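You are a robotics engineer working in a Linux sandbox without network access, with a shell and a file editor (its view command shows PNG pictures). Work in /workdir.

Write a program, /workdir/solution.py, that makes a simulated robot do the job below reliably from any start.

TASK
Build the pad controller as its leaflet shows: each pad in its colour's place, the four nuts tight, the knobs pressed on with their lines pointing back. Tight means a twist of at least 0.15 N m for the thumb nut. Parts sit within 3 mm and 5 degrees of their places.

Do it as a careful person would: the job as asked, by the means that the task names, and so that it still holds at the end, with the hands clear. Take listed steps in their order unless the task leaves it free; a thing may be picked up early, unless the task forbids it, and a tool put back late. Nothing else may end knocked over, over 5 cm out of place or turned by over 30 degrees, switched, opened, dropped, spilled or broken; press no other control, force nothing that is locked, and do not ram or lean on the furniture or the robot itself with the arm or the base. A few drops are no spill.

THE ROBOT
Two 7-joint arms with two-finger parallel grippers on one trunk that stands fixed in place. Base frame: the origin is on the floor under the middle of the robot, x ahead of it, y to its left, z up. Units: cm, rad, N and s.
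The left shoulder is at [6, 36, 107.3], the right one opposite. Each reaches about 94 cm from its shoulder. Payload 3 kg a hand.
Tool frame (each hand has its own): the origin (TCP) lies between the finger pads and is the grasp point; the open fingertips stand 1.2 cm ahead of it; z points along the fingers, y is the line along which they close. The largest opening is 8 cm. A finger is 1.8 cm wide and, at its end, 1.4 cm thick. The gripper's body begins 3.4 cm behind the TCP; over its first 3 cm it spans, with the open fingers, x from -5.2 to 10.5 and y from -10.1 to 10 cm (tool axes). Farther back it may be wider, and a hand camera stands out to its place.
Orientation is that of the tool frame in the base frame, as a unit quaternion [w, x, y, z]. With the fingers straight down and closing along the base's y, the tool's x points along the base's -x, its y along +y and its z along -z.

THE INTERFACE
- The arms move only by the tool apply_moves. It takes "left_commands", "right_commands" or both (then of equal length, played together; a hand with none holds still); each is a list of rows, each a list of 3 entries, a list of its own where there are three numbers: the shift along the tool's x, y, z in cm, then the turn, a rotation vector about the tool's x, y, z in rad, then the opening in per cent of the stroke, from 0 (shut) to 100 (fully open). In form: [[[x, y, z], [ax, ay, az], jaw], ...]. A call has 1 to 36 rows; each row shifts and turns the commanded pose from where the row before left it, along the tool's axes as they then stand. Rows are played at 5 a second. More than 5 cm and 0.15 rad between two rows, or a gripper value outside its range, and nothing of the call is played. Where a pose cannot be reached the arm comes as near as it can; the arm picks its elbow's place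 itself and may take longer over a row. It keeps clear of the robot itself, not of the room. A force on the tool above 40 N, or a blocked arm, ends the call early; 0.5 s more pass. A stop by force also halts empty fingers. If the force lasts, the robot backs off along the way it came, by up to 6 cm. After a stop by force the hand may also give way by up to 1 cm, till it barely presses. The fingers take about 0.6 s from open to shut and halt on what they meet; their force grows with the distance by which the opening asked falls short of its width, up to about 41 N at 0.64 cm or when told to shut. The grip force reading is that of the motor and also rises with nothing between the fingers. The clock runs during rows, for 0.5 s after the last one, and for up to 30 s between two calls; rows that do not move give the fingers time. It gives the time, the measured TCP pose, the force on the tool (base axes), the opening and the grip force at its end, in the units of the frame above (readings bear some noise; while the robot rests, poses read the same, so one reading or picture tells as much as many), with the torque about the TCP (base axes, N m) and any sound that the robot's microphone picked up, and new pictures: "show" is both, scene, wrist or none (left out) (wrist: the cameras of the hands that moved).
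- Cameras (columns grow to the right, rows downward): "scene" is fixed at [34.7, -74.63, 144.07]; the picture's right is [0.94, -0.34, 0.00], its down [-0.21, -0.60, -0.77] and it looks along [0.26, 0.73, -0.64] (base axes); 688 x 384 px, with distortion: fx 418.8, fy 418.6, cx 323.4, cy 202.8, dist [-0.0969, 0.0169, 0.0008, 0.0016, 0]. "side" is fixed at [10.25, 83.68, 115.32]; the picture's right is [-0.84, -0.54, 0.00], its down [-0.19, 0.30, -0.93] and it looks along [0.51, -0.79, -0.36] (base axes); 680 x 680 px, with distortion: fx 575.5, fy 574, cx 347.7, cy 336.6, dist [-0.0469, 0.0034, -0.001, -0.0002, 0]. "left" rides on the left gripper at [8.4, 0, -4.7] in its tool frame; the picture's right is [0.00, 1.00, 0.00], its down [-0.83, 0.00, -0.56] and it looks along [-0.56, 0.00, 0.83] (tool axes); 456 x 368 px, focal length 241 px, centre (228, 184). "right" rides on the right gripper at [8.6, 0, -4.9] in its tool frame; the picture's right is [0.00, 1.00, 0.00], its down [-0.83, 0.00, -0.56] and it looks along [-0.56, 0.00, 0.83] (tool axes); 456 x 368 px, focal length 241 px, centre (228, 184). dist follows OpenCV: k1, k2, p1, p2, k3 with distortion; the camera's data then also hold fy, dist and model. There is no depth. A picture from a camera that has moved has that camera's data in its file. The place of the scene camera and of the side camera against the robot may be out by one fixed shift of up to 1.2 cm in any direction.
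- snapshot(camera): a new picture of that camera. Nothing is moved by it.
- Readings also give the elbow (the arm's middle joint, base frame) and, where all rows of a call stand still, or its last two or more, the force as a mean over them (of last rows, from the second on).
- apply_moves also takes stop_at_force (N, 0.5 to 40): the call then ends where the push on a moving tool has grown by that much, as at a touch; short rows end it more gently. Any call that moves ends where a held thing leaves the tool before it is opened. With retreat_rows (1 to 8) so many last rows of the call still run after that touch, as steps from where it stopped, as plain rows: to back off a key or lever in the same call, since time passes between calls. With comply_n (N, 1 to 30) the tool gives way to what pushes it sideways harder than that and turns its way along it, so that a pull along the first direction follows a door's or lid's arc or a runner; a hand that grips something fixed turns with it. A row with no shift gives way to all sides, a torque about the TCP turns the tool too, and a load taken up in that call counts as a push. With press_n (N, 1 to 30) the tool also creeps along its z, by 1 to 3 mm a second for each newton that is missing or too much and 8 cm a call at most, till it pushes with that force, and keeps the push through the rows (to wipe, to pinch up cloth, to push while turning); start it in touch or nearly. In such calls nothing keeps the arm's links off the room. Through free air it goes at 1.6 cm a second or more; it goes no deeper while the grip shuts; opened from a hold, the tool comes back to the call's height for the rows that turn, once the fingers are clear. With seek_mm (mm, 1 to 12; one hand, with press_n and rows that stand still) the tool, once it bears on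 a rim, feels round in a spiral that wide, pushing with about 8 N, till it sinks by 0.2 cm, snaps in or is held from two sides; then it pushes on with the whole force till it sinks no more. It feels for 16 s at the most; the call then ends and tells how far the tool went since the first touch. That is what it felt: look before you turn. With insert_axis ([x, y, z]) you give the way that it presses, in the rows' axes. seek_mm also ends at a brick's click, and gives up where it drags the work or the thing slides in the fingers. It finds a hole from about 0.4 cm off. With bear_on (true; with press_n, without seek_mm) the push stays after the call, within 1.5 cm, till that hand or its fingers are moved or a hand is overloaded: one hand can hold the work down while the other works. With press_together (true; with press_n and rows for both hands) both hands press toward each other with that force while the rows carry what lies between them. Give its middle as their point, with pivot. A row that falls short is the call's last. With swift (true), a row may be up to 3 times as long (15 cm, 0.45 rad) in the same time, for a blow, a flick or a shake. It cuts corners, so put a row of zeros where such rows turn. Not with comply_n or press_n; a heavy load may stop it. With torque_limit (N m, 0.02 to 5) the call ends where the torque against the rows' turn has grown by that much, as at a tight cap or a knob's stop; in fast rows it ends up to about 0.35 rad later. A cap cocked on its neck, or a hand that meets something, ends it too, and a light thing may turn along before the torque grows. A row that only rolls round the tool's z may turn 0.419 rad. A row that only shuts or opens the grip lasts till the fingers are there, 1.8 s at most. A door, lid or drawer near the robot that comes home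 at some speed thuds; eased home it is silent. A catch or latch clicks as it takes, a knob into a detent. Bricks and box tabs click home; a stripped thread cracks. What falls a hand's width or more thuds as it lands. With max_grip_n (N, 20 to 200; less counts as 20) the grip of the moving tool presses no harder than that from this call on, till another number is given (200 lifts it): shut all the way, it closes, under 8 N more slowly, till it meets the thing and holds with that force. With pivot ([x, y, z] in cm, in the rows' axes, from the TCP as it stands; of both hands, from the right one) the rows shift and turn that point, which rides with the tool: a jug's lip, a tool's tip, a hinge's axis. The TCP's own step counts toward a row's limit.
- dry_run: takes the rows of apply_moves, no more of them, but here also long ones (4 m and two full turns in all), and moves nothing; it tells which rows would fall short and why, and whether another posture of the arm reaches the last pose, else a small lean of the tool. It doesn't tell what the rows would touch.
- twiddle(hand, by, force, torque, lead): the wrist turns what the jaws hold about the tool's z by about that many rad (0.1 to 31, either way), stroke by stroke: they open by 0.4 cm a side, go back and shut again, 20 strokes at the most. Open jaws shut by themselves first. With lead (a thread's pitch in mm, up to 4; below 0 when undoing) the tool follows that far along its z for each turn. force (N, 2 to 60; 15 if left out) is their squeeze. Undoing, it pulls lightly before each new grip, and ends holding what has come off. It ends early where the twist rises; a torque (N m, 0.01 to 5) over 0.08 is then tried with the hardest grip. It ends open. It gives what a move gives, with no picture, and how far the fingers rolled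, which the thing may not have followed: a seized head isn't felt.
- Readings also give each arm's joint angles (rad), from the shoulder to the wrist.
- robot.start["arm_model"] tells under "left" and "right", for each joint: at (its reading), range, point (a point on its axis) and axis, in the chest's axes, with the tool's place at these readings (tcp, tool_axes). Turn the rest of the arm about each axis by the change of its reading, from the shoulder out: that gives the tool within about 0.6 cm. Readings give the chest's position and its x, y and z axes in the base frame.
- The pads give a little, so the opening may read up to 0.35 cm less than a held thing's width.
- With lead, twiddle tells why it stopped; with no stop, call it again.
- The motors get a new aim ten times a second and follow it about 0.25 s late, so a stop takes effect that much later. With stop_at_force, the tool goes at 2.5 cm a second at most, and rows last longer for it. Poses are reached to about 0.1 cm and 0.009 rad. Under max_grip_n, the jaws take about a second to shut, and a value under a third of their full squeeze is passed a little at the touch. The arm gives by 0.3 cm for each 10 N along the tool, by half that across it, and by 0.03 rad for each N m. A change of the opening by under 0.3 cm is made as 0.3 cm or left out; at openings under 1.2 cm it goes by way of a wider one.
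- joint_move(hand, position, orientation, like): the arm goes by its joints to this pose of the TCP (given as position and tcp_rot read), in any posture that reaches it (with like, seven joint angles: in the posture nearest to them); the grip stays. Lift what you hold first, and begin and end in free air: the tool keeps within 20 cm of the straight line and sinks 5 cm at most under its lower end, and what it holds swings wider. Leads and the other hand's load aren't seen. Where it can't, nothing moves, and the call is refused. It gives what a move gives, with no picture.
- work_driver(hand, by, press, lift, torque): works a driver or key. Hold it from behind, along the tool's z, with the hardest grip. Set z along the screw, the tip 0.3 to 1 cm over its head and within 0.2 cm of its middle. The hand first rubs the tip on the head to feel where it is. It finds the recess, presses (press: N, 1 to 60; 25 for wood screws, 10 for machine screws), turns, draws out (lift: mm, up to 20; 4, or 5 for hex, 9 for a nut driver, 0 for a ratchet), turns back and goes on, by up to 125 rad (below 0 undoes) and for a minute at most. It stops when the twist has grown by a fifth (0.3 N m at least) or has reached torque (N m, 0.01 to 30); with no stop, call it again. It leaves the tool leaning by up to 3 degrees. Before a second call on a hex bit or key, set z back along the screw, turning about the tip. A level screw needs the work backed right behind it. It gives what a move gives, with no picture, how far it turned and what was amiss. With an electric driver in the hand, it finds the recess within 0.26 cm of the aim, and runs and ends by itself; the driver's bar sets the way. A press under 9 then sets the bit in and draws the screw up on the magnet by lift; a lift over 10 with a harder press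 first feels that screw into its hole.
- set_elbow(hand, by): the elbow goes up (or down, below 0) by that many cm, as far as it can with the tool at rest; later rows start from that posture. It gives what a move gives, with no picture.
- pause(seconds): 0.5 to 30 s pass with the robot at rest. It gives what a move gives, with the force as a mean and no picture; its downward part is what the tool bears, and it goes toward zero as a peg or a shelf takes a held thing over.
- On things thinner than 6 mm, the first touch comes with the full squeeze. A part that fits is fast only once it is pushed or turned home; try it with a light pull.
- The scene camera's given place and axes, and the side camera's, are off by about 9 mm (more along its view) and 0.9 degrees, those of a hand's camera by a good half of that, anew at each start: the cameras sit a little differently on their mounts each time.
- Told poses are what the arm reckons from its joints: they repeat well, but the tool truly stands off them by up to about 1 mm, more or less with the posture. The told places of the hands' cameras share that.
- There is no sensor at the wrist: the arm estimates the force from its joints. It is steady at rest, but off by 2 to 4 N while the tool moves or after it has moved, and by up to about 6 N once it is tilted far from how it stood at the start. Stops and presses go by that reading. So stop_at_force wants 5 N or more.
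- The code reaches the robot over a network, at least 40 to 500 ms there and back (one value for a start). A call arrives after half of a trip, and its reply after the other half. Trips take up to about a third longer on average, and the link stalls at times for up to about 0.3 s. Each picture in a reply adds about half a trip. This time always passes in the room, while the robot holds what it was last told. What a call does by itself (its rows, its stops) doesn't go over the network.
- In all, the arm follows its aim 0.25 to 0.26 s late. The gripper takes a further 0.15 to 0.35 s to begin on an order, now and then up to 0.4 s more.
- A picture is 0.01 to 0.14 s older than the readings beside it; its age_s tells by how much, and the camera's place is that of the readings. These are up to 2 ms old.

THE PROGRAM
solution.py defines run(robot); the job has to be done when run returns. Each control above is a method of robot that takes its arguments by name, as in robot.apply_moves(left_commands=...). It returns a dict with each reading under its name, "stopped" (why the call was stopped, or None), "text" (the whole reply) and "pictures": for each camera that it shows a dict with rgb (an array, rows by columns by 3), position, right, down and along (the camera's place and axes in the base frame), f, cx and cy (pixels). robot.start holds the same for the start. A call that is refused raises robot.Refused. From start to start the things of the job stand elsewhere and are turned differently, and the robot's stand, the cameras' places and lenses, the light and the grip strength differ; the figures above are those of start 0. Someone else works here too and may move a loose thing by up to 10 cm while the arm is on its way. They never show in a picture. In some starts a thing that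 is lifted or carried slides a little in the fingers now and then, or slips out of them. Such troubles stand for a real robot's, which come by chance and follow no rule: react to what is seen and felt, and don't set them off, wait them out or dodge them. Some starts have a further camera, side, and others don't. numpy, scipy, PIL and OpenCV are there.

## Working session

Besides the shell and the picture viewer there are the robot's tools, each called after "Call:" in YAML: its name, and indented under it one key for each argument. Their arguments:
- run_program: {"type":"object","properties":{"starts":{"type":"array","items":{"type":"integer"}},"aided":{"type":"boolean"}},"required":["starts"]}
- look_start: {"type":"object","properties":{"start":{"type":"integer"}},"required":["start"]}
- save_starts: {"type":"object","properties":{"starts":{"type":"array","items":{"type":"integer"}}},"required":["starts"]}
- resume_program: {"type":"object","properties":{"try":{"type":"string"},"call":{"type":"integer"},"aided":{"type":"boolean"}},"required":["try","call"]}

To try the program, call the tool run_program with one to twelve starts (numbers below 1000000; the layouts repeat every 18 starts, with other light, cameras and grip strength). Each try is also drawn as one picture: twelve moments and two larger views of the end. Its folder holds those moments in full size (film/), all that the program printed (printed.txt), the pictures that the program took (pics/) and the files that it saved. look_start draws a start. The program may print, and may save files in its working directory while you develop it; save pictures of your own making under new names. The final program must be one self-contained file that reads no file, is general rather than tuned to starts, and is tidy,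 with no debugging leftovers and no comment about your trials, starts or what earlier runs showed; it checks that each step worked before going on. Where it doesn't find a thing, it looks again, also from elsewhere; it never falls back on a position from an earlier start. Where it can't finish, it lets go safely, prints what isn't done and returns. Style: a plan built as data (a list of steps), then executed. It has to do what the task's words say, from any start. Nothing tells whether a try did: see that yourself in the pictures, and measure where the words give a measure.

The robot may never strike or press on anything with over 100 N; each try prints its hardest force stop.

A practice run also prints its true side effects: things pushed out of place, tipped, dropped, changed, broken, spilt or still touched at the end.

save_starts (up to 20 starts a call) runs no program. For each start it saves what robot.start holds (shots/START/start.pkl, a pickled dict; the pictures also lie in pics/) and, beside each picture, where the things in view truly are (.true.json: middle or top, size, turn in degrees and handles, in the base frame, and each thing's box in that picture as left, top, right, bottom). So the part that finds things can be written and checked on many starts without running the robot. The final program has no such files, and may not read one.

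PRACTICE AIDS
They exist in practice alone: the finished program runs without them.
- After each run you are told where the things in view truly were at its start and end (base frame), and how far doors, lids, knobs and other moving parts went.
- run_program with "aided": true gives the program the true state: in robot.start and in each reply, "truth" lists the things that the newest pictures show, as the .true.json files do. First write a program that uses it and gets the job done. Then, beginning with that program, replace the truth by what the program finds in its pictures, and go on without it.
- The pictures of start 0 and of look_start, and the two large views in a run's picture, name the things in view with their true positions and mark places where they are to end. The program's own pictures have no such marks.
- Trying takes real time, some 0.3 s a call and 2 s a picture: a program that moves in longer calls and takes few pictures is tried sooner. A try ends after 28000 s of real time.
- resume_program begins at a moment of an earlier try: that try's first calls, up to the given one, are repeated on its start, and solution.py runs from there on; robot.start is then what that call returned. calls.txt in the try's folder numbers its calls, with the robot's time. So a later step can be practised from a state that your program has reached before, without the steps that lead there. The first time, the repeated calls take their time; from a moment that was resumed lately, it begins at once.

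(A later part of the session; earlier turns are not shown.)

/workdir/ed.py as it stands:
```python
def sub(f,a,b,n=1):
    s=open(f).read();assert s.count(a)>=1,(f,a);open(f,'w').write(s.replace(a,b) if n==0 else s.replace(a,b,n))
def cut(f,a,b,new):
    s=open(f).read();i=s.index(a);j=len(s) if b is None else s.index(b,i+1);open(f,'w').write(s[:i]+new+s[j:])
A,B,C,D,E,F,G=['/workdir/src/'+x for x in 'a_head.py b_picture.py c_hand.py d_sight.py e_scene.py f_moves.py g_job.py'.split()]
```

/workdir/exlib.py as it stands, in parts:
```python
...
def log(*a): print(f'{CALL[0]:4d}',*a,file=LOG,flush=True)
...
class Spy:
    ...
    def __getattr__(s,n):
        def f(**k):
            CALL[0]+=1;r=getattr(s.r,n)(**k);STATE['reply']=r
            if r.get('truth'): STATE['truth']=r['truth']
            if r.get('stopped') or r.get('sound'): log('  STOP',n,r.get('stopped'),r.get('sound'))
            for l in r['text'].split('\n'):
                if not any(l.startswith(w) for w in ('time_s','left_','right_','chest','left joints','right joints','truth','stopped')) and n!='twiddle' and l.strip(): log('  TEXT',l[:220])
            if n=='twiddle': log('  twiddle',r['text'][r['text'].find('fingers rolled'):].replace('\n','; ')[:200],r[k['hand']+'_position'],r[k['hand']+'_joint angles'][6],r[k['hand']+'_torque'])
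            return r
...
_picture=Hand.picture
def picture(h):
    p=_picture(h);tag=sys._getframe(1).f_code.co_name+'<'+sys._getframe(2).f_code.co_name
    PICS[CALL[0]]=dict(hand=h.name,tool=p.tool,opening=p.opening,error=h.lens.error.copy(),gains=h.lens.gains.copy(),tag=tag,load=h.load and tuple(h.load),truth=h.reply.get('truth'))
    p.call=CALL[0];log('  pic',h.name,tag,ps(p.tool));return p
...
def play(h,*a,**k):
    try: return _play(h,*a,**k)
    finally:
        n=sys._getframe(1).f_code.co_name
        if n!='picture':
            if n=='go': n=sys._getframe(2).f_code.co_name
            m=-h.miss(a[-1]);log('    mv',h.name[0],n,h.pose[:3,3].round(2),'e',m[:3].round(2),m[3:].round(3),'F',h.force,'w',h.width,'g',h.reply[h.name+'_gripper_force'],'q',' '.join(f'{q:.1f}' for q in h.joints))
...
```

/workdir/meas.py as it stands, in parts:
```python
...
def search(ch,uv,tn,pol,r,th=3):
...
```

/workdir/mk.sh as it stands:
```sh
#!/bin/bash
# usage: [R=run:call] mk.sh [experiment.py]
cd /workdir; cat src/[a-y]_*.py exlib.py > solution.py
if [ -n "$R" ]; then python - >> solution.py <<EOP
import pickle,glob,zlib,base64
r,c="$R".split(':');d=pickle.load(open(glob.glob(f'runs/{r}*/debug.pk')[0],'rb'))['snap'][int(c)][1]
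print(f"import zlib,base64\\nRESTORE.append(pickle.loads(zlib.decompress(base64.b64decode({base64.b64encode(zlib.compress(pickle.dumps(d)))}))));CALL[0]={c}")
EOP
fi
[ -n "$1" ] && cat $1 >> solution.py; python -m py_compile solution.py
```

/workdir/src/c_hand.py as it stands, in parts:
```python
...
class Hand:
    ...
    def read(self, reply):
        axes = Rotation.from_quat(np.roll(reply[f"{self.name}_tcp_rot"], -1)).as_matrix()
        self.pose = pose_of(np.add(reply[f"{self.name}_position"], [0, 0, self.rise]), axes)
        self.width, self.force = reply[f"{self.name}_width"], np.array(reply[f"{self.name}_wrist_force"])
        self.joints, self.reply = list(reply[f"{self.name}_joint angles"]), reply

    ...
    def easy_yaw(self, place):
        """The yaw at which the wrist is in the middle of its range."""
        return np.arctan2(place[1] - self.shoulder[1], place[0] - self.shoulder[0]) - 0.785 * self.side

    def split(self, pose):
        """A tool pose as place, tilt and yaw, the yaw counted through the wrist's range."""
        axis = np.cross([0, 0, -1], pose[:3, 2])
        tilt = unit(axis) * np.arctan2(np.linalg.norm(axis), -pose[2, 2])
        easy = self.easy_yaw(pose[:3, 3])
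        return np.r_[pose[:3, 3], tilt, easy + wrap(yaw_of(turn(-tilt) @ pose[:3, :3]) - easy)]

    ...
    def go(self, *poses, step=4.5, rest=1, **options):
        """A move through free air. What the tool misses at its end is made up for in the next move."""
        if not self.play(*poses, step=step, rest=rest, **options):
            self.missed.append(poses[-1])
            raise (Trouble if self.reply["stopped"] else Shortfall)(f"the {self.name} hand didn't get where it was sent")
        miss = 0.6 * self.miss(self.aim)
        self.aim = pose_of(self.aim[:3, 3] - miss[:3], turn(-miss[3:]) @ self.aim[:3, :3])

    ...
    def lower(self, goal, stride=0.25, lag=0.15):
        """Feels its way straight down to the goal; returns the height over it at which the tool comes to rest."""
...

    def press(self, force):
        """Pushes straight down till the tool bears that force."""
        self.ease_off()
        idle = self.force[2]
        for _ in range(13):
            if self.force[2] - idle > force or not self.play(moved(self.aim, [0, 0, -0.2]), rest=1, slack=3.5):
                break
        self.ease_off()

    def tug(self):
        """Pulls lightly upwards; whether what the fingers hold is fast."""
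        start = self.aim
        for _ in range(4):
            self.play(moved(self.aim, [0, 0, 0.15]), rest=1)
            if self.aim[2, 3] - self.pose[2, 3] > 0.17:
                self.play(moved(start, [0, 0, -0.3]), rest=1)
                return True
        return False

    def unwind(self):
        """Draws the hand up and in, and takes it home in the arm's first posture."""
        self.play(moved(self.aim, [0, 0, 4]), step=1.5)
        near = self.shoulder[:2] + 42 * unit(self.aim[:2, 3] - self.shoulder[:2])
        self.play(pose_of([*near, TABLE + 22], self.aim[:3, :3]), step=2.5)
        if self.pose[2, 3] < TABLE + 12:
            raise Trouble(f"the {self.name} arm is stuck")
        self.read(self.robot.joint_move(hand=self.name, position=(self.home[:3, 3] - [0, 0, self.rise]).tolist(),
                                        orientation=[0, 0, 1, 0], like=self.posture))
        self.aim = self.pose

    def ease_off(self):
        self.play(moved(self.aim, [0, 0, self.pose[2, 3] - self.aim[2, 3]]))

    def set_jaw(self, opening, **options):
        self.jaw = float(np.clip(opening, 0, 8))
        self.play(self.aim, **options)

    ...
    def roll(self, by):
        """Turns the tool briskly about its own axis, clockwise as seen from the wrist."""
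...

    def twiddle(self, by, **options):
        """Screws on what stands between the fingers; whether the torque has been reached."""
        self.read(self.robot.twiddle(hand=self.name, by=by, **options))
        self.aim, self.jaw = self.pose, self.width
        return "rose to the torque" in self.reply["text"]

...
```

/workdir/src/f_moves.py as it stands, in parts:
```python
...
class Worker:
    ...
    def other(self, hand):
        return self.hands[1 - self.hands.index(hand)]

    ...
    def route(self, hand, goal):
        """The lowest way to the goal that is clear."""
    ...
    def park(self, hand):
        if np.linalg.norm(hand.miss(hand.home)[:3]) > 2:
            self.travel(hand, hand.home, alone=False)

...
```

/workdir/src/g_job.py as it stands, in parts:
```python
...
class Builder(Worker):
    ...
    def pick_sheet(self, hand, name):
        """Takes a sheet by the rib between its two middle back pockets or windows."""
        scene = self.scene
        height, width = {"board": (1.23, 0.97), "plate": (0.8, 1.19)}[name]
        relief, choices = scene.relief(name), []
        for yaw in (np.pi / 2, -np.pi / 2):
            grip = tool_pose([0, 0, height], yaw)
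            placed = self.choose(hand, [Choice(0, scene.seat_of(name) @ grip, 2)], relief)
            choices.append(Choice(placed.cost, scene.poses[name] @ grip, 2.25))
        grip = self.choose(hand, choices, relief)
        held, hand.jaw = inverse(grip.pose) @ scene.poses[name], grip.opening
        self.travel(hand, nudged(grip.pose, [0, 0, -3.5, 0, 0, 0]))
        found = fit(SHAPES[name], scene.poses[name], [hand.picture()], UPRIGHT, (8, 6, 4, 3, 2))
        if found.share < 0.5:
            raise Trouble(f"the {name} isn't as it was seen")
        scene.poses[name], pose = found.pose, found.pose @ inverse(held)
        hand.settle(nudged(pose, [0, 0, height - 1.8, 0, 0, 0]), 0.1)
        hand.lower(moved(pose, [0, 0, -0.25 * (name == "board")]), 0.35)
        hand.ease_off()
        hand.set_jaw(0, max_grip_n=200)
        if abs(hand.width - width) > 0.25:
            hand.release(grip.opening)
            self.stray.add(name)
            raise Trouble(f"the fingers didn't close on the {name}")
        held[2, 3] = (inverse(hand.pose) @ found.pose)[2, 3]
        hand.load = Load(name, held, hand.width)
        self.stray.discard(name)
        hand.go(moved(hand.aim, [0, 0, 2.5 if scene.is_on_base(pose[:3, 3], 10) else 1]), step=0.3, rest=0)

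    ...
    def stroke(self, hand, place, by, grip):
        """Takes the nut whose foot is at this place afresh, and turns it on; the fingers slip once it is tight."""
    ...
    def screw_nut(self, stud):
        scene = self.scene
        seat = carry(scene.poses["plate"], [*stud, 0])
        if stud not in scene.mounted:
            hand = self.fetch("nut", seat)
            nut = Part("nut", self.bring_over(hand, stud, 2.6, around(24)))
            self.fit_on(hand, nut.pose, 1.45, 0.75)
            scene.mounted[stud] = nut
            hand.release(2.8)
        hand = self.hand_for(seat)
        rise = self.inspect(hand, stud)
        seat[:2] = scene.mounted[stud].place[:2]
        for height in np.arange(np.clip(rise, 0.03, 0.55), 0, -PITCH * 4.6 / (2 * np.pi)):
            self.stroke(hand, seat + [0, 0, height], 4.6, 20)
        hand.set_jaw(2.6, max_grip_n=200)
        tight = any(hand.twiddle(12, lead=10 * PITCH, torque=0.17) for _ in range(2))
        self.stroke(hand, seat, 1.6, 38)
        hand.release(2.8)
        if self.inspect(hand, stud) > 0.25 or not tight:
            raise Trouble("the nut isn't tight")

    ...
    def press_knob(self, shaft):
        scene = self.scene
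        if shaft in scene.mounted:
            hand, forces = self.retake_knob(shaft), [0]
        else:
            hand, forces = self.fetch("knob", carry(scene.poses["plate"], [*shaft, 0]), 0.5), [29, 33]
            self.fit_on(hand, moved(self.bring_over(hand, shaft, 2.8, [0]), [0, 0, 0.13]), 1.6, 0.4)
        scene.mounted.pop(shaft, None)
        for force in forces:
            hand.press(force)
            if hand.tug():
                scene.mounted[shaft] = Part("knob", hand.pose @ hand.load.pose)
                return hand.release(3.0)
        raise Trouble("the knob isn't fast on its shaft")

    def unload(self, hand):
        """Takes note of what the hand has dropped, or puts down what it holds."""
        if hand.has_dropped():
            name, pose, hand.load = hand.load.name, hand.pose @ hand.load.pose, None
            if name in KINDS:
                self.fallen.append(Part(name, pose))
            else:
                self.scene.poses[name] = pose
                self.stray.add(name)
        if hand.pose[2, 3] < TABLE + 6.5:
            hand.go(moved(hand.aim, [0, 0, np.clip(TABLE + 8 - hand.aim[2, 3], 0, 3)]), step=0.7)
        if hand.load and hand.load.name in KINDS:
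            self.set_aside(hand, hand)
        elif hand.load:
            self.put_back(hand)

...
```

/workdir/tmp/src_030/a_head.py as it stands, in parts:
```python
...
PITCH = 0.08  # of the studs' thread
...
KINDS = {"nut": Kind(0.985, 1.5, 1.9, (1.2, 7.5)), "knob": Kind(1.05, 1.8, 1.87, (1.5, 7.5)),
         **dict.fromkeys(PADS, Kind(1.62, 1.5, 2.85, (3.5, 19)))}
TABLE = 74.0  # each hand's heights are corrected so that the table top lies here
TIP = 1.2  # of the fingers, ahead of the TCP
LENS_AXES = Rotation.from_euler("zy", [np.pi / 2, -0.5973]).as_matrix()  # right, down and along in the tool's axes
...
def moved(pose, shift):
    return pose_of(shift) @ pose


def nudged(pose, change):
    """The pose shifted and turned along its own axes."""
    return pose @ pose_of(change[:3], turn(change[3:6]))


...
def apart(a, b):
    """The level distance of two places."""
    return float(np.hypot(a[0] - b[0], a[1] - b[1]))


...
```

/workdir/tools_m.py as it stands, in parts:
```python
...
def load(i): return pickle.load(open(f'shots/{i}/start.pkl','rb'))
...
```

```bash
cd /workdir && for r in runs/032_*; do echo $r; grep "  twiddle fingers" $r/log.txt | sed -e 's/twiddle fingers rolled: //; s/stopped: the twist at the wrist rose to the torque asked for/TQ/; s/\[[0-9.]*, [-0-9.]*, [0-9.]*\]//; s/strokes: /n/' | cut -c1-75 | awk '{printf "%s |", $0} END {print ""}' | tr -s ' '; done; grep -h TEXT runs/032_start36/log.txt; grep -h TEXT runs/032_start48/log.txt | cut -c1-200 | awk '{$1="";print}' | sed 's/[0-9.]\+/N/g' | sort | uniq -c;  grep -h TEXT runs/032_start51/log.txt | cut -c1-200
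```

```text
runs/032_start36
 488 0.314; n2; TQ -0.403 [0.1, -0.05, -0.05] | 572 0.768; n3; TQ -0.176 [-0.1, -0.01, -0.06] | 676 4.136; n5; TQ -0.34 [-0.01, -0.24, -0.08] | 786 3.63; n6; TQ -2.361 [-0.18, -0.12, 0.1] |
runs/032_start37
 451 1.117; n3; TQ -0.049 [0.03, -0.04, -0.03] | 531 0.96; n3; TQ -0.616 [-0.13, -0.17, -0.1] | 614 3.892; n9 2.093 [-0.05, -0.16, 0.16] | 615 0.035; n5; stopped: the arm has no room for the strokes 2.093 [-0.0 |
runs/032_start38
 530 0.035; n2; TQ 1.546 [-0.13, -0.3, 0.06] | 615 0.035; n2; TQ 1.093 [-0.05, -0.14, 0.07] | 702 7.54; n5; TQ -0.314 [0.07, -0.13, -0.08] | 787 0.977; n4; TQ -0.51 [-0.08, -0.07, 0.05] |
runs/032_start39
 451 2.129; n5; TQ 0.908 [-0.33, 0.03, 0.13] | 537 0.035; n2; TQ 1.302 [-0.44, -0.08, 0.0] | 624 12.008; n7 1.058 [-0.06, 0.09, 0.06] | 625 0.192; n2; TQ 1.281 [-0.13, 0.15, 0.1] | 722 1.204; n3; TQ -0.953 [-0.45, 0.0, 0.06] |
runs/032_start40
 462 0.192; n2; TQ -2.936 [0.24, 0.09, -0.02] | 546 0.75; n4; TQ -0.424 [0.15, 0.12, -0.07] | 628 0.035; n2; TQ -1.208 [0.05, 0.11, 0.03] | 738 8.552; n7; TQ -2.005 [0.15, -0.24, -0.06] |
runs/032_start41
 512 1.431; n4; TQ -1.124 [0.05, -0.13, 0.16] | 591 1.815; n5; TQ 0.475 [-0.25, -0.06, 0.16] | 673 12.008; n7 1.23 [-0.27, -0.13, 0.15] | 674 0.035; n2; TQ -1.553 [-0.19, -0.07, 0.14] | 804 0.96; n5; TQ -1.098 [0.02, -0.21, -0.01] |
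runs/032_start44
 491 0.314; n2; TQ -0.161 [-0.2, 0.2, 0.02] | 579 0.035; n2; TQ 1.995 [0.06, 0.13, -0.05] | 664 9.948; n8 2.046 [-0.14, 0.33, -0.13] | 665 1.047; n4; TQ 0.185 [-0.29, 0.05, -0.21] | 745 1.03; n3; TQ -0.794 [-0.06, 0.28, 0.05] |
runs/032_start46
 481 10.14; n9; TQ -0.859 [0.24, -0.04, -0.08] | 570 0.035; n2; TQ 1.384 [-0.14, 0.14, -0.2] | 674 0.017; n2; TQ 1.482 [-0.09, 0.1, -0.09] | 774 9.268; n5; TQ 1.342 [-0.11, 0.17, -0.18] |
runs/032_start47
 480 9.774; n8 -3.307 [-0.02, -0.13, -0.07] | 481 0.035; n2; TQ -0.461 [-0.04, 0.03, 0.0] | 558 0.942; n3; TQ -0.674 [-0.08, -0.11, -0.22] | 637 3.264; n7; TQ -1.173 [0.08, -0.01, -0.09] | 739 0.035; n2; TQ 1.546 [-0.06, -0.16, -0.07] |
runs/032_start48
 461 4.957; n9; TQ 1.115 [-0.09, -0.03, 0.07] | 547 0.384; n2; TQ -1.201 [0.11, -0.07, 0.12] | 631 9.913; n8 -0.593 [0.17, 0.01, 0.08] | 632 0.035; n2; TQ -0.539 [0.09, -0.08, 0.1] | 734 3.56; n4; TQ -0.782 [-0.05, 0.0, 0.14] |
runs/032_start51
 622 1.03; n4; TQ -0.892 [0.07, 0.03, 0.04] | 707 0.035; n2; TQ 1.401 [0.11, 0.23, 0.06] | 787 12.008; n6 0.986 [0.13, 0.18, -0.04] | 788 8.325; n9 0.278 [-0.03, 0.16, -0.02] | 817 4.608; n4; TQ -0.876 [0.17, 0.26, 0.08] | 912 2.618; n5; TQ -0.48 [0.01, 0.2, 0.06] |
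runs/032_start53
 490 0.035; n2; TQ 0.033 [0.2, 0.1, -0.13] | 576 0.942; n4; TQ -0.438 [0.23, -0.16, -0.19] | 659 3.002; n4; TQ 1.321 [0.21, -0.05, -0.17] | 768 0.209; n2; TQ 1.457 [0.19, -0.04, -0.2] |
 824   TEXT heard: snap
 862   TEXT heard: snap
 919   TEXT heard: snap
      3  TEXT heard: snap
     61  TEXT stops so far: N, the hardest at N N
 951   TEXT heard: snap
1009   TEXT heard: snap
1069   TEXT heard: snap
1074   TEXT stops so far: 1, the hardest at 40 N
1075   TEXT stops so far: 1, the hardest at 40 N
1076   TEXT stops so far: 1, the hardest at 40 N
1077   TEXT stops so far: 1, the hardest at 40 N
1078   TEXT stops so far: 1, the hardest at 40 N
1079   TEXT stops so far: 1, the hardest at 40 N
1080   TEXT stops so far: 1, the hardest at 40 N
1081   TEXT stops so far: 1, the hardest at 40 N
1082   TEXT stops so far: 1, the hardest at 40 N
```

```bash
cd /workdir && grep -H -B2 -A1 "> unwind" runs/032_*/log.txt | grep "mv" | sed 's/runs.032_//; s/.log.txt-//; s/ e \[.* w / w /' | cut -c1-130 | head -40; grep -H "passed its limit" runs/032*/log.txt | cut -c1-120
```

```text
start38 130     mv r release [ 54.53 -23.1   82.02] w 3.04 g 0.0 q 2.1 -0.9 -1.9 2.3 -1.2 0.9 -0.5
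start38 131     mv r unwind [ 54.55 -23.1   86.02] w 3.04 g 0.1 q 2.1 -0.9 -1.8 2.3 -1.1 1.0 -0.6
start38 804     mv l unwind [70.78 16.07 93.91] w 6.15 g 0.0 q 2.5 -0.7 -2.2 2.0 -1.4 0.4 -2.3
start39 300     mv l unwind [39.21  9.26 93.87] w 6.0 g 0.0 q 2.7 0.5 -1.8 2.9 0.3 0.1 -2.4
start39 738     mv l unwind [64.74 30.09 93.95] w 5.62 g 0.1 q 2.1 -0.8 -1.8 2.2 -1.6 1.1 -1.2
start40 865     mv l travel [ 34.99  52.97 105.11] w 2.84 g 0.0 q 1.8 0.9 -2.4 2.7 0.6 1.2 -1.0
start40 866     mv r unwind [ 34.98 -53.03 109.08] w 7.99 g 0.1 q -2.6 1.1 2.3 2.6 -0.8 1.5 0.2
start44 780     mv r unwind [57.27 13.9  94.09] w 3.54 g 0.1 q -1.9 -1.0 2.2 1.3 1.3 1.6 0.9
start46 321     mv l travel [ 34.85  52.81 105.16] w 3.23 g 0.2 q 0.1 -0.8 -0.6 2.7 -0.5 1.2 -0.1
start46 322     mv r unwind [ 34.98 -53.04 109.07] w 8.01 g 0.0 q -2.6 1.1 2.3 2.6 -0.8 1.5 0.2
start46 494     mv l travel [ 34.92  52.9  104.98] w 3.98 g 0.1 q -0.1 -0.7 -0.4 2.7 -0.3 1.1 -0.2
start46 495     mv r unwind [ 34.97 -53.01 109.05] w 8.01 g 0.1 q -2.5 1.2 2.3 2.6 -0.8 1.5 0.2
start47 132     mv r release [ 62.54 -17.92  81.99] w 3.04 g 0.0 q 2.5 -0.9 -2.1 2.0 -1.0 0.9 -0.6
start47 133     mv r unwind [ 62.56 -17.91  86.02] w 3.04 g 0.1 q 2.5 -0.8 -2.1 2.0 -0.9 0.9 -0.7
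start47 851     mv l unwind [66.12 31.78 94.13] w 3.53 g 0.0 q 2.6 -0.9 -2.2 1.3 -0.5 1.8 0.4
start51 166     mv r release [ 60.07 -23.16  82.11] w 3.04 g 0.1 q 2.3 -0.9 -2.1 2.1 -1.1 0.9 -0.7
start51 167     mv r unwind [ 60.09 -23.11  86.06] w 3.04 g 0.0 q 2.3 -0.8 -2.0 2.1 -1.0 0.9 -0.7
runs/032_start48/log.txt: 816   STOP apply_moves stopped in row 2 (left hand): the force on the tool passed its limit at
runs/032_start51/log.txt:1074   STOP apply_moves stopped in row 2 (right hand): the force on the tool passed its limit a
```

```bash
cd /workdir && cat > nuts.py <<'E'
import re,glob,sys
for r in sorted(glob.glob(f'runs/{sys.argv[1]}*')):
    L=open(r+'/log.txt').read().split('\n');out=[];prev=None;n=0;g=0
    for l in L:
        if 'mv' in l and ' stroke ' in l: n+=1
        m=re.search(r'set_jaw .* w 1\.\d+ g ([\d.]+)',l)
        if m: g=float(m[1])
        m=re.search(r'inspect nut ([-\d.]+) .* true \[(.*?)\] ([-\d.]+) tilt \d+ \[([\d.]+)',l)
        if m:
            rise,y,z=float(m[1]),float(m[3]),m[4]
            if rise>0.3: prev=(rise,y,z);n=0
            elif prev: out.append(f'{prev[0]:.2f}>{rise:5.2f} z{prev[2]}>{z} n{n} g{g:.0f} d{(prev[1]-y)%360:3.0f}')
    print(r[-7:],' | '.join(out))
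E
python nuts.py 032
```

```text
start36 0.56> 0.07 z77.2>76.7 n11 g30 d 17 | 0.45>-0.00 z77.2>76.7 n9 g30 d 14 | 0.47>-0.01 z77.2>76.7 n10 g30 d 16 | 0.56> 0.08 z77.2>76.7 n11 g30 d 15
start37 0.47>-0.01 z77.2>76.7 n9 g37 d 21 | 0.46>-0.03 z77.2>76.7 n9 g37 d 21
start38 0.49>-0.00 z77.2>76.7 n10 g37 d 25 | 0.48>-0.01 z77.2>76.7 n10 g37 d 24 | 0.47>-0.01 z77.2>76.7 n10 g37 d 25 | 0.49>-0.01 z77.2>76.7 n10 g37 d 26
start39 0.45>-0.01 z77.2>76.7 n9 g41 d 25 | 0.48>-0.02 z77.2>76.7 n10 g41 d 24 | 0.47>-0.02 z77.2>76.7 n10 g41 d 26 | 0.45>-0.02 z77.2>76.7 n9 g41 d 24
start40 0.58> 0.08 z77.2>76.7 n11 g39 d 24 | 0.52> 0.03 z77.2>76.7 n10 g39 d 22 | 0.53> 0.00 z77.2>76.7 n10 g39 d 26 | 0.55> 0.07 z77.2>76.7 n11 g38 d 24
start41 0.59> 0.07 z77.2>76.7 n11 g34 d 22 | 0.45>-0.01 z77.2>76.7 n9 g35 d 22 | 0.48>-0.00 z77.2>76.7 n10 g35 d 23 | 0.56> 0.07 z77.2>76.7 n11 g34 d 24
start44 0.57> 0.06 z77.2>76.7 n11 g30 d 20 | 0.49>-0.01 z77.2>76.7 n10 g30 d 18 | 0.51> 0.01 z77.2>76.7 n10 g30 d 21 | 0.47>-0.01 z77.2>76.7 n9 g30 d 20
start46 0.54> 0.07 z77.2>76.7 n11 g28 d 18 | 0.49> 0.03 z77.2>76.7 n10 g28 d 16 | 0.47>-0.00 z77.2>76.7 n10 g28 d 17 | 0.50>-0.01 z77.2>76.7 n10 g28 d 17
start47 0.56> 0.08 z77.2>76.7 n11 g32 d 18 | 0.46>-0.00 z77.2>76.7 n9 g32 d 18 | 0.47>-0.03 z77.2>76.7 n9 g32 d 20 | 0.47>-0.03 z77.2>76.7 n10 g32 d 20
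start48 0.57> 0.08 z77.2>76.7 n11 g32 d 22 | 0.50>-0.01 z77.2>76.7 n10 g34 d 20 | 0.47>-0.02 z77.2>76.7 n10 g33 d 23 | 0.47>-0.02 z77.2>76.7 n9 g33 d 22
start51 0.47>-0.03 z77.2>76.7 n9 g30 d 17 | 0.47>-0.02 z77.2>76.7 n10 g29 d 17 | 0.47>-0.03 z77.2>76.7 n9 g30 d 20 | 0.47>-0.03 z77.2>76.7 n9 g30 d 20 | 0.47>-0.04 z77.2>76.7 n11 g29 d 21 | 0.45>-0.02 z77.2>76.7 n9 g30 d 18
start53 0.54> 0.05 z77.2>76.7 n11 g41 d 28 | 0.48>-0.02 z77.2>76.7 n10 g41 d 26 | 0.49> 0.01 z77.2>76.7 n10 g41 d 28 | 0.47>-0.04 z77.2>76.7 n10 g41 d 28
```

```bash
cd /workdir && awk '/== lay the face/{p=1} /== tighten nut 1/{p=0} p' runs/032_start51/log.txt | grep -v "  pic \|mv . lower\|mv . settle\|fit measure\|mv . release" | awk '/fit locate_sheet/{n++; if(n>1 && n%15!=1) next} {print}' | sed 's/ e \[.* w / w /; s/ q .*//' | cut -c1-150 | grep -v "travel.* w [78]\." | head -80; echo; awk '/== lay the board/{p=1} /!!/{if(p){print; exit}} p' runs/032_start38/log.txt | tail -12 | cut -c1-170
```

```text
 394 == lay the face plate over the pads 778.0
 394 > measure right
 400 > locate_sheet right plate
 402   fit locate_sheet 404 [74.539 -35.157 76.200 y-3.094 t0.000 0.000] d [-0.028  0.03   0.   ] -0.000 share 1.00 273
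 402 > pick_sheet right plate
 403     mv r travel [ 74.59 -35.15  80.5 ] w 2.2 g 0.0
 404   fit pick_sheet 404 [74.577 -35.173 76.181 y-3.094 t0.000 0.000] d [ 0.038 -0.016 -0.019] 0.000 share 1.00 160
 410     mv r ease_off [ 74.61 -35.14  77.01] w 2.2 g 0.2
 411     mv r set_jaw [ 74.61 -35.14  77.  ] w 1.18 g 29.7
 412     mv r pick_sheet [ 74.56 -35.16  77.92] w 1.18 g 30.0
 413   STOP apply_moves stopped in row 13 (right hand): the held thing left the tool; the commanded pose is now the measured one None
 413     mv r travel [ 65.7  -13.41  80.27] w 0.0 g 22.7
 413 !! the plate has slipped out of the fingers
 413 == recover
 414     mv r unload [ 65.71 -13.4   82.03] w 0.0 g 23.5
 414 > locate_sheet right plate
 422   fit locate_sheet 404 [66.970 -16.635 78.258 y-1.866 t-0.023 -0.001] d [-0.03  -0.135  0.258] 0.019 share 1.00 703
 422 > pick_sheet right plate
 423     mv r travel [ 66.94 -16.62  82.42] w 2.28 g 0.1
 424   fit pick_sheet 404 [66.996 -16.639 78.206 y-1.866 t-0.023 -0.001] d [ 0.026 -0.004 -0.052] 0.000 share 0.99 150
 433     mv r ease_off [ 67.   -16.67  79.04] w 2.28 g 0.2
 434     mv r set_jaw [ 67.   -16.66  79.04] w 1.18 g 30.2
 435     mv r pick_sheet [ 66.98 -16.74  81.57] w 1.18 g 29.6
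 435 > put_back right
 436   STOP apply_moves stopped in row 13 (right hand): the held thing left the tool; the commanded pose is now the measured one None
 436     mv r travel [ 74.57 -35.15  79.3 ] w 0.0 g 23.5
 436 !! in recover the plate has slipped out of the fingers
 436 == recover
 437     mv r unload [ 74.59 -35.15  82.07] w 0.0 g 23.6
 437 > locate_sheet right plate
 445   fit locate_sheet 404 [74.671 -35.163 76.195 y-3.091 t0.002 0.001] d [-0.079  0.087 -1.805] -0.002 share 1.00 712
 445 > pick_sheet right plate
 446     mv r travel [ 74.65 -35.24  80.49] w 2.28 g 0.0
 447   fit pick_sheet 404 [74.709 -35.193 76.203 y-3.092 t0.002 0.001] d [ 0.038 -0.03   0.008] -0.001 share 1.00 151
 452     mv r ease_off [ 74.72 -35.2   77.  ] w 2.28 g 0.1
 453     mv r set_jaw [ 74.72 -35.2   77.  ] w 1.18 g 29.9
 454     mv r pick_sheet [ 74.75 -35.22  78.01] w 1.18 g 29.6
 454 > put_back right
 455     mv r travel [ 74.55 -35.2   78.5 ] w 1.18 g 29.8
 461     mv r set_jaw [ 74.6  -35.18  77.01] w 1.79 g 0.0
 463 > measure right
 469 == lay the face plate over the pads 936.1
 469 > measure right
 475 > locate_sheet right plate
 477 > pick_sheet right plate
 478     mv r travel [ 74.6  -35.16  80.54] w 2.2 g 0.1
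 479   fit pick_sheet 404 [74.591 -35.150 76.176 y-3.090 t0.000 0.000] d [ 0.002 -0.015 -0.024] 0.000 share 1.00 159
 484     mv r ease_off [ 74.59 -35.14  76.99] w 2.2 g 0.1
 485     mv r set_jaw [ 74.58 -35.14  76.98] w 1.18 g 30.2
 486     mv r pick_sheet [ 74.63 -35.15  78.02] w 1.18 g 29.8
 487   STOP apply_moves stopped in row 13 (right hand): the held thing left the tool; the commanded pose is now the measured one None
 487     mv r travel [ 65.71 -13.41  80.17] w 0.0 g 23.5
 487 !! the plate has slipped out of the fingers
 487 == recover
 488     mv r unload [ 65.74 -13.44  81.98] w 0.0 g 23.3
 488 > locate_sheet right plate
 496   fit locate_sheet 404 [67.008 -16.503 78.235 y-1.860 t-0.023 -0.001] d [ 0.008 -0.003  0.235] 0.025 share 1.00 704
 496 > pick_sheet right plate
 497     mv r travel [ 66.94 -16.43  82.5 ] w 2.2 g 0.0
 498   fit pick_sheet 404 [67.005 -16.509 78.232 y-1.860 t-0.023 -0.001] d [-0.003 -0.006 -0.003] 0.000 share 1.00 151
 503     mv r ease_off [ 67.01 -16.53  79.1 ] w 2.2 g 0.0
 504     mv r set_jaw [ 67.01 -16.53  79.1 ] w 1.18 g 29.8
 505     mv r pick_sheet [ 67.05 -16.55  81.65] w 1.18 g 29.5
 505 > put_back right
 506     mv r travel [ 74.53 -35.17  78.45] w 1.18 g 29.8
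 512     mv r set_jaw [ 74.56 -35.17  77.05] w 1.79 g 0.1
 514 > measure right
 520 == lay the face plate over the pads 1043.4
 520 > measure right
 526 > locate_sheet right plate
 528 > pick_sheet right plate
 529     mv r travel [ 74.61 -35.14  80.46] w 2.24 g 0.0
 530   fit pick_sheet 404 [74.549 -35.139 76.184 y-3.092 t0.000 0.000] d [-0.006 -0.03  -0.016] 0.001 share 1.00 157
 535     mv r ease_off [ 74.5  -35.23  77.07] w 2.24 g 0.1
 536     mv r set_jaw [ 74.5  -35.23  77.07] w 1.18 g 30.1
 537     mv r pick_sheet [ 74.47 -35.21  78.04] w 1.18 g 29.5
 538     mv r travel [ 65.09 -11.9   80.26] w 1.18 g 29.8
 539   fit check_sheet_in_hand 404 [65.016 -11.913 79.408 y-1.566 t0.003 0.004] d [-0.073 -0.003  0.024] -0.001 share 1.00 104
 539   fit check_sheet_in_hand 404 [65.015 -11.913 79.408 y-1.566 t0.003 0.004] d [-0.073 -0.002  0.424] -0.001 share 1.00 104
 547     mv r set_jaw [ 65.22 -11.93  78.44] w 1.79 g 0.1

 153     mv l settle [58.51 13.64 77.94] e [ 0.02 -0.05 -0.01] [-0.001 -0.007 -0.   ] F [-1.9 -0.5  2.1] w 2.25 g 0.1 q 0.4 0.6 -0.0 2.1 0.0 0.4 -1.1
 154     mv l settle [58.52 13.65 77.94] e [ 0.03 -0.04 -0.01] [-0.001 -0.007 -0.   ] F [-2.  -0.5  2. ] w 2.25 g 0.0 q 0.4 0.6 -0.0 2.1 0.0 0.4 -1.1
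 155     mv l settle [58.48 13.72 77.93] e [-0.01  0.03 -0.02] [-0.     0.006 -0.   ] F [-1.3 -1.2  1.1] w 2.25 g 0.1 q 0.4 0.6 -0.0 2.1 0.0 0.5 -1.1
 156     mv l lower [58.48 13.7  77.69] e [-0.01  0.01  0.1 ] [-0.     0.002 -0.   ] F [-1.3 -1.3  1.4] w 2.25 g 0.0 q 0.4 0.6 -0.0 2.1 0.0 0.5 -1.1
 157     mv l lower [58.46 13.73 77.34] e [-0.03  0.04  0.1 ] [ 0.    -0.001 -0.   ] F [-1.2 -1.   1.5] w 2.25 g 0.0 q 0.4 0.6 -0.0 2.1 0.0 0.5 -1.1
 158     mv l lower [58.46 13.73 77.34] e [-0.05  0.06  0.21] [ 0.    -0.001 -0.   ] F [-1.7 -0.9  3.4] w 2.23 g 0.1 q 0.4 0.6 -0.0 2.1 0.0 0.5 -1.1
 159     mv l ease_off [58.51 13.65 77.42] e [ 0.   -0.02  0.08] [-0.     0.002 -0.   ] F [-1.2 -1.3  0.6] w 2.25 g 0.2 q 0.4 0.6 -0.0 2.1 0.0 0.5 -1.1
 160     mv l set_jaw [58.53 13.61 77.64] e [ 0.02 -0.06  0.3 ] [ 0.    -0.001 -0.   ] F [ 0.2 -2.2  3.6] w 0.0 g 25.6 q 0.4 0.6 -0.0 2.1 0.0 0.5 -1.1
 161     mv l set_jaw [58.52 13.62 77.64] e [ 0.01 -0.05  0.3 ] [-0.     0.002 -0.   ] F [-0.1 -0.8 -1.1] w 2.21 g 0.1 q 0.4 0.6 -0.0 2.1 0.0 0.5 -1.1
 162     mv l release [58.46 13.71 78.2 ] e [-0.05  0.04  0.06] [-0.     0.002 -0.   ] F [ 0.  -0.9 -1.1] w 2.21 g 0.1 q 0.4 0.6 -0.0 2.1 0.0 0.5 -1.1
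 163     mv l release [58.49 13.65 81.4 ] e [-0.03 -0.02  0.06] [-0.     0.002 -0.   ] F [ 0.7 -1.1 -0.6] w 2.21 g 0.2 q 0.4 0.5 -0.0 2.1 0.0 0.5 -1.1
 163 !! the fingers didn't close on the board
```

```bash
cd /workdir && cp -r src tmp/src_032 && python - <<'E'
from ed import *
cut(C,'    def press(self','    def tug(','''    def press(self, force):
        """Pushes straight down till something snaps home or the tool bears that force; whether it has snapped."""
        self.ease_off()
        idle = self.force[2]
        for _ in range(13):
            moving = self.play(moved(self.aim, [0, 0, -0.2]), rest=1, slack=3.5)
            snapped = "heard: snap" in self.reply["text"]
            if snapped or not moving or self.force[2] - idle > force:
                break
        self.ease_off()
        return snapped

''')
sub(C,'''        self.play(moved(self.aim, [0, 0, 4]), step=1.5)
        near =''','''        if not self.play(moved(self.aim, [0, 0, 4]), step=1.5):
            self.centre_wrist(0.4)
            self.play(moved(self.aim, [0, 0, 4]), step=1.5)
        near =''')
sub(C,'''    def ease_off(self):
        self.play(moved(self.aim, [0, 0, self.pose[2, 3] - self.aim[2, 3]]))
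''','''    def ease_off(self, lag=0.0):
        """Takes the push off the tool, but for that of an aim that much lower."""
        self.play(moved(self.aim, [0, 0, self.pose[2, 3] - self.aim[2, 3] - lag]))
''')
cut(C,'    def twiddle(self','    def picture(','''    def centre_wrist(self, most=np.pi):
        self.roll(np.clip(self.side * (self.joints[6] + WRIST_OFFSET), -most, most))

    def twiddle(self, by, **options):
        """Screws on what stands between the open fingers; whether the torque has been reached."""
        self.centre_wrist()
        self.read(self.robot.twiddle(hand=self.name, by=by, **options))
        self.aim, self.jaw, tight = self.pose, self.width, "rose to the torque" in self.reply["text"]
        self.centre_wrist()
        return tight

''')
sub(C,'- 0.785 * self.side','- WRIST_OFFSET * self.side')
sub(A,'''TIP = 1.2''','''WRIST_OFFSET = 0.785  # of the last joint's zero from the middle of its range
TIP = 1.2''')
sub(G,'''        hand.ease_off()
        hand.set_jaw(0, max_grip_n=200)
        if abs(hand.width - width)''','''        hand.ease_off(0.12 * (name == "board"))
        hand.set_jaw(0, max_grip_n=200)
        if abs(hand.width - width)''')
sub(G,'''        for height in np.arange(np.clip(rise, 0.03, 0.55), 0, -PITCH * 4.6 / (2 * np.pi)):
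            self.stroke(hand, seat + [0, 0, height], 4.6, 20)
        hand.set_jaw(2.6, max_grip_n=200)
        tight = any(hand.twiddle(12, lead=10 * PITCH, torque=0.17) for _ in range(2))
''','''        for height in np.arange(np.clip(rise, 0, 0.55), -0.08, -PITCH * 4.6 / (2 * np.pi)):
            self.stroke(hand, seat + [0, 0, max(0, height)], 4.6, 20)
        hand.set_jaw(2.6, max_grip_n=200)
        tight = any(hand.twiddle(6, force=25, lead=10 * PITCH, torque=0.17) for _ in range(3))
''')
sub(G,'''            hand.press(force)
            if hand.tug():''','''            if hand.press(force) or hand.tug():''')
sub(G,'''            hand.go(moved(hand.aim, [0, 0, np.clip(TABLE + 8 - hand.aim[2, 3], 0, 3)]), step=0.7)''','''            hand.play(moved(hand.aim, [0, 0, np.clip(TABLE + 8 - hand.aim[2, 3], 0, 3)]), step=0.7)''')
sub('exlib.py',"'truth','stopped')","'truth','stopped','stops so')")
E
cat > ex17.py <<'E'
import random
RNG=[None];DROPS=Counter();P_PART=0.3;P_SHEET=0.75
_travel=Worker.travel
def travel(b,hand,goal,alone=True):
    if RNG[0] is None: RNG[0]=random.Random(int(hand.robot.start['pictures']['left']['rgb'].sum()))
    key=len(b.done)
    if hand.load and DROPS[key]<1 and RNG[0].random()<(P_PART if hand.load.name in KINDS else P_SHEET) and apart(hand.aim[:3,3],goal[:3,3])>6:
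        b.park(b.other(hand));DROPS[key]+=1
        rows=hand.rows(b.route(hand,goal),2.5);k=RNG[0].randrange(min(len(rows),34))
        rows=rows[:k+2]
        for r in rows[k:]: r[2]=min(100,(hand.width+0.7)/0.08)
        rows.append([[0,0,0],[0,0,0],rows[-1][2]])
        log('DROP',hand.load.name,k,len(rows))
        hand.read(hand.robot.apply_moves(**{hand.name+'_commands':rows[:36]}))
        for r in rows[:36]: hand.aim=nudged(hand.aim,np.r_[r[0],r[1]])
        if hand.reply['stopped']: hand.aim=hand.pose
        hand.set_jaw(0)
    return _travel(b,hand,goal,alone)
Worker.travel=travel
E
./mk.sh ex17.py
```

```text
(no output)
```

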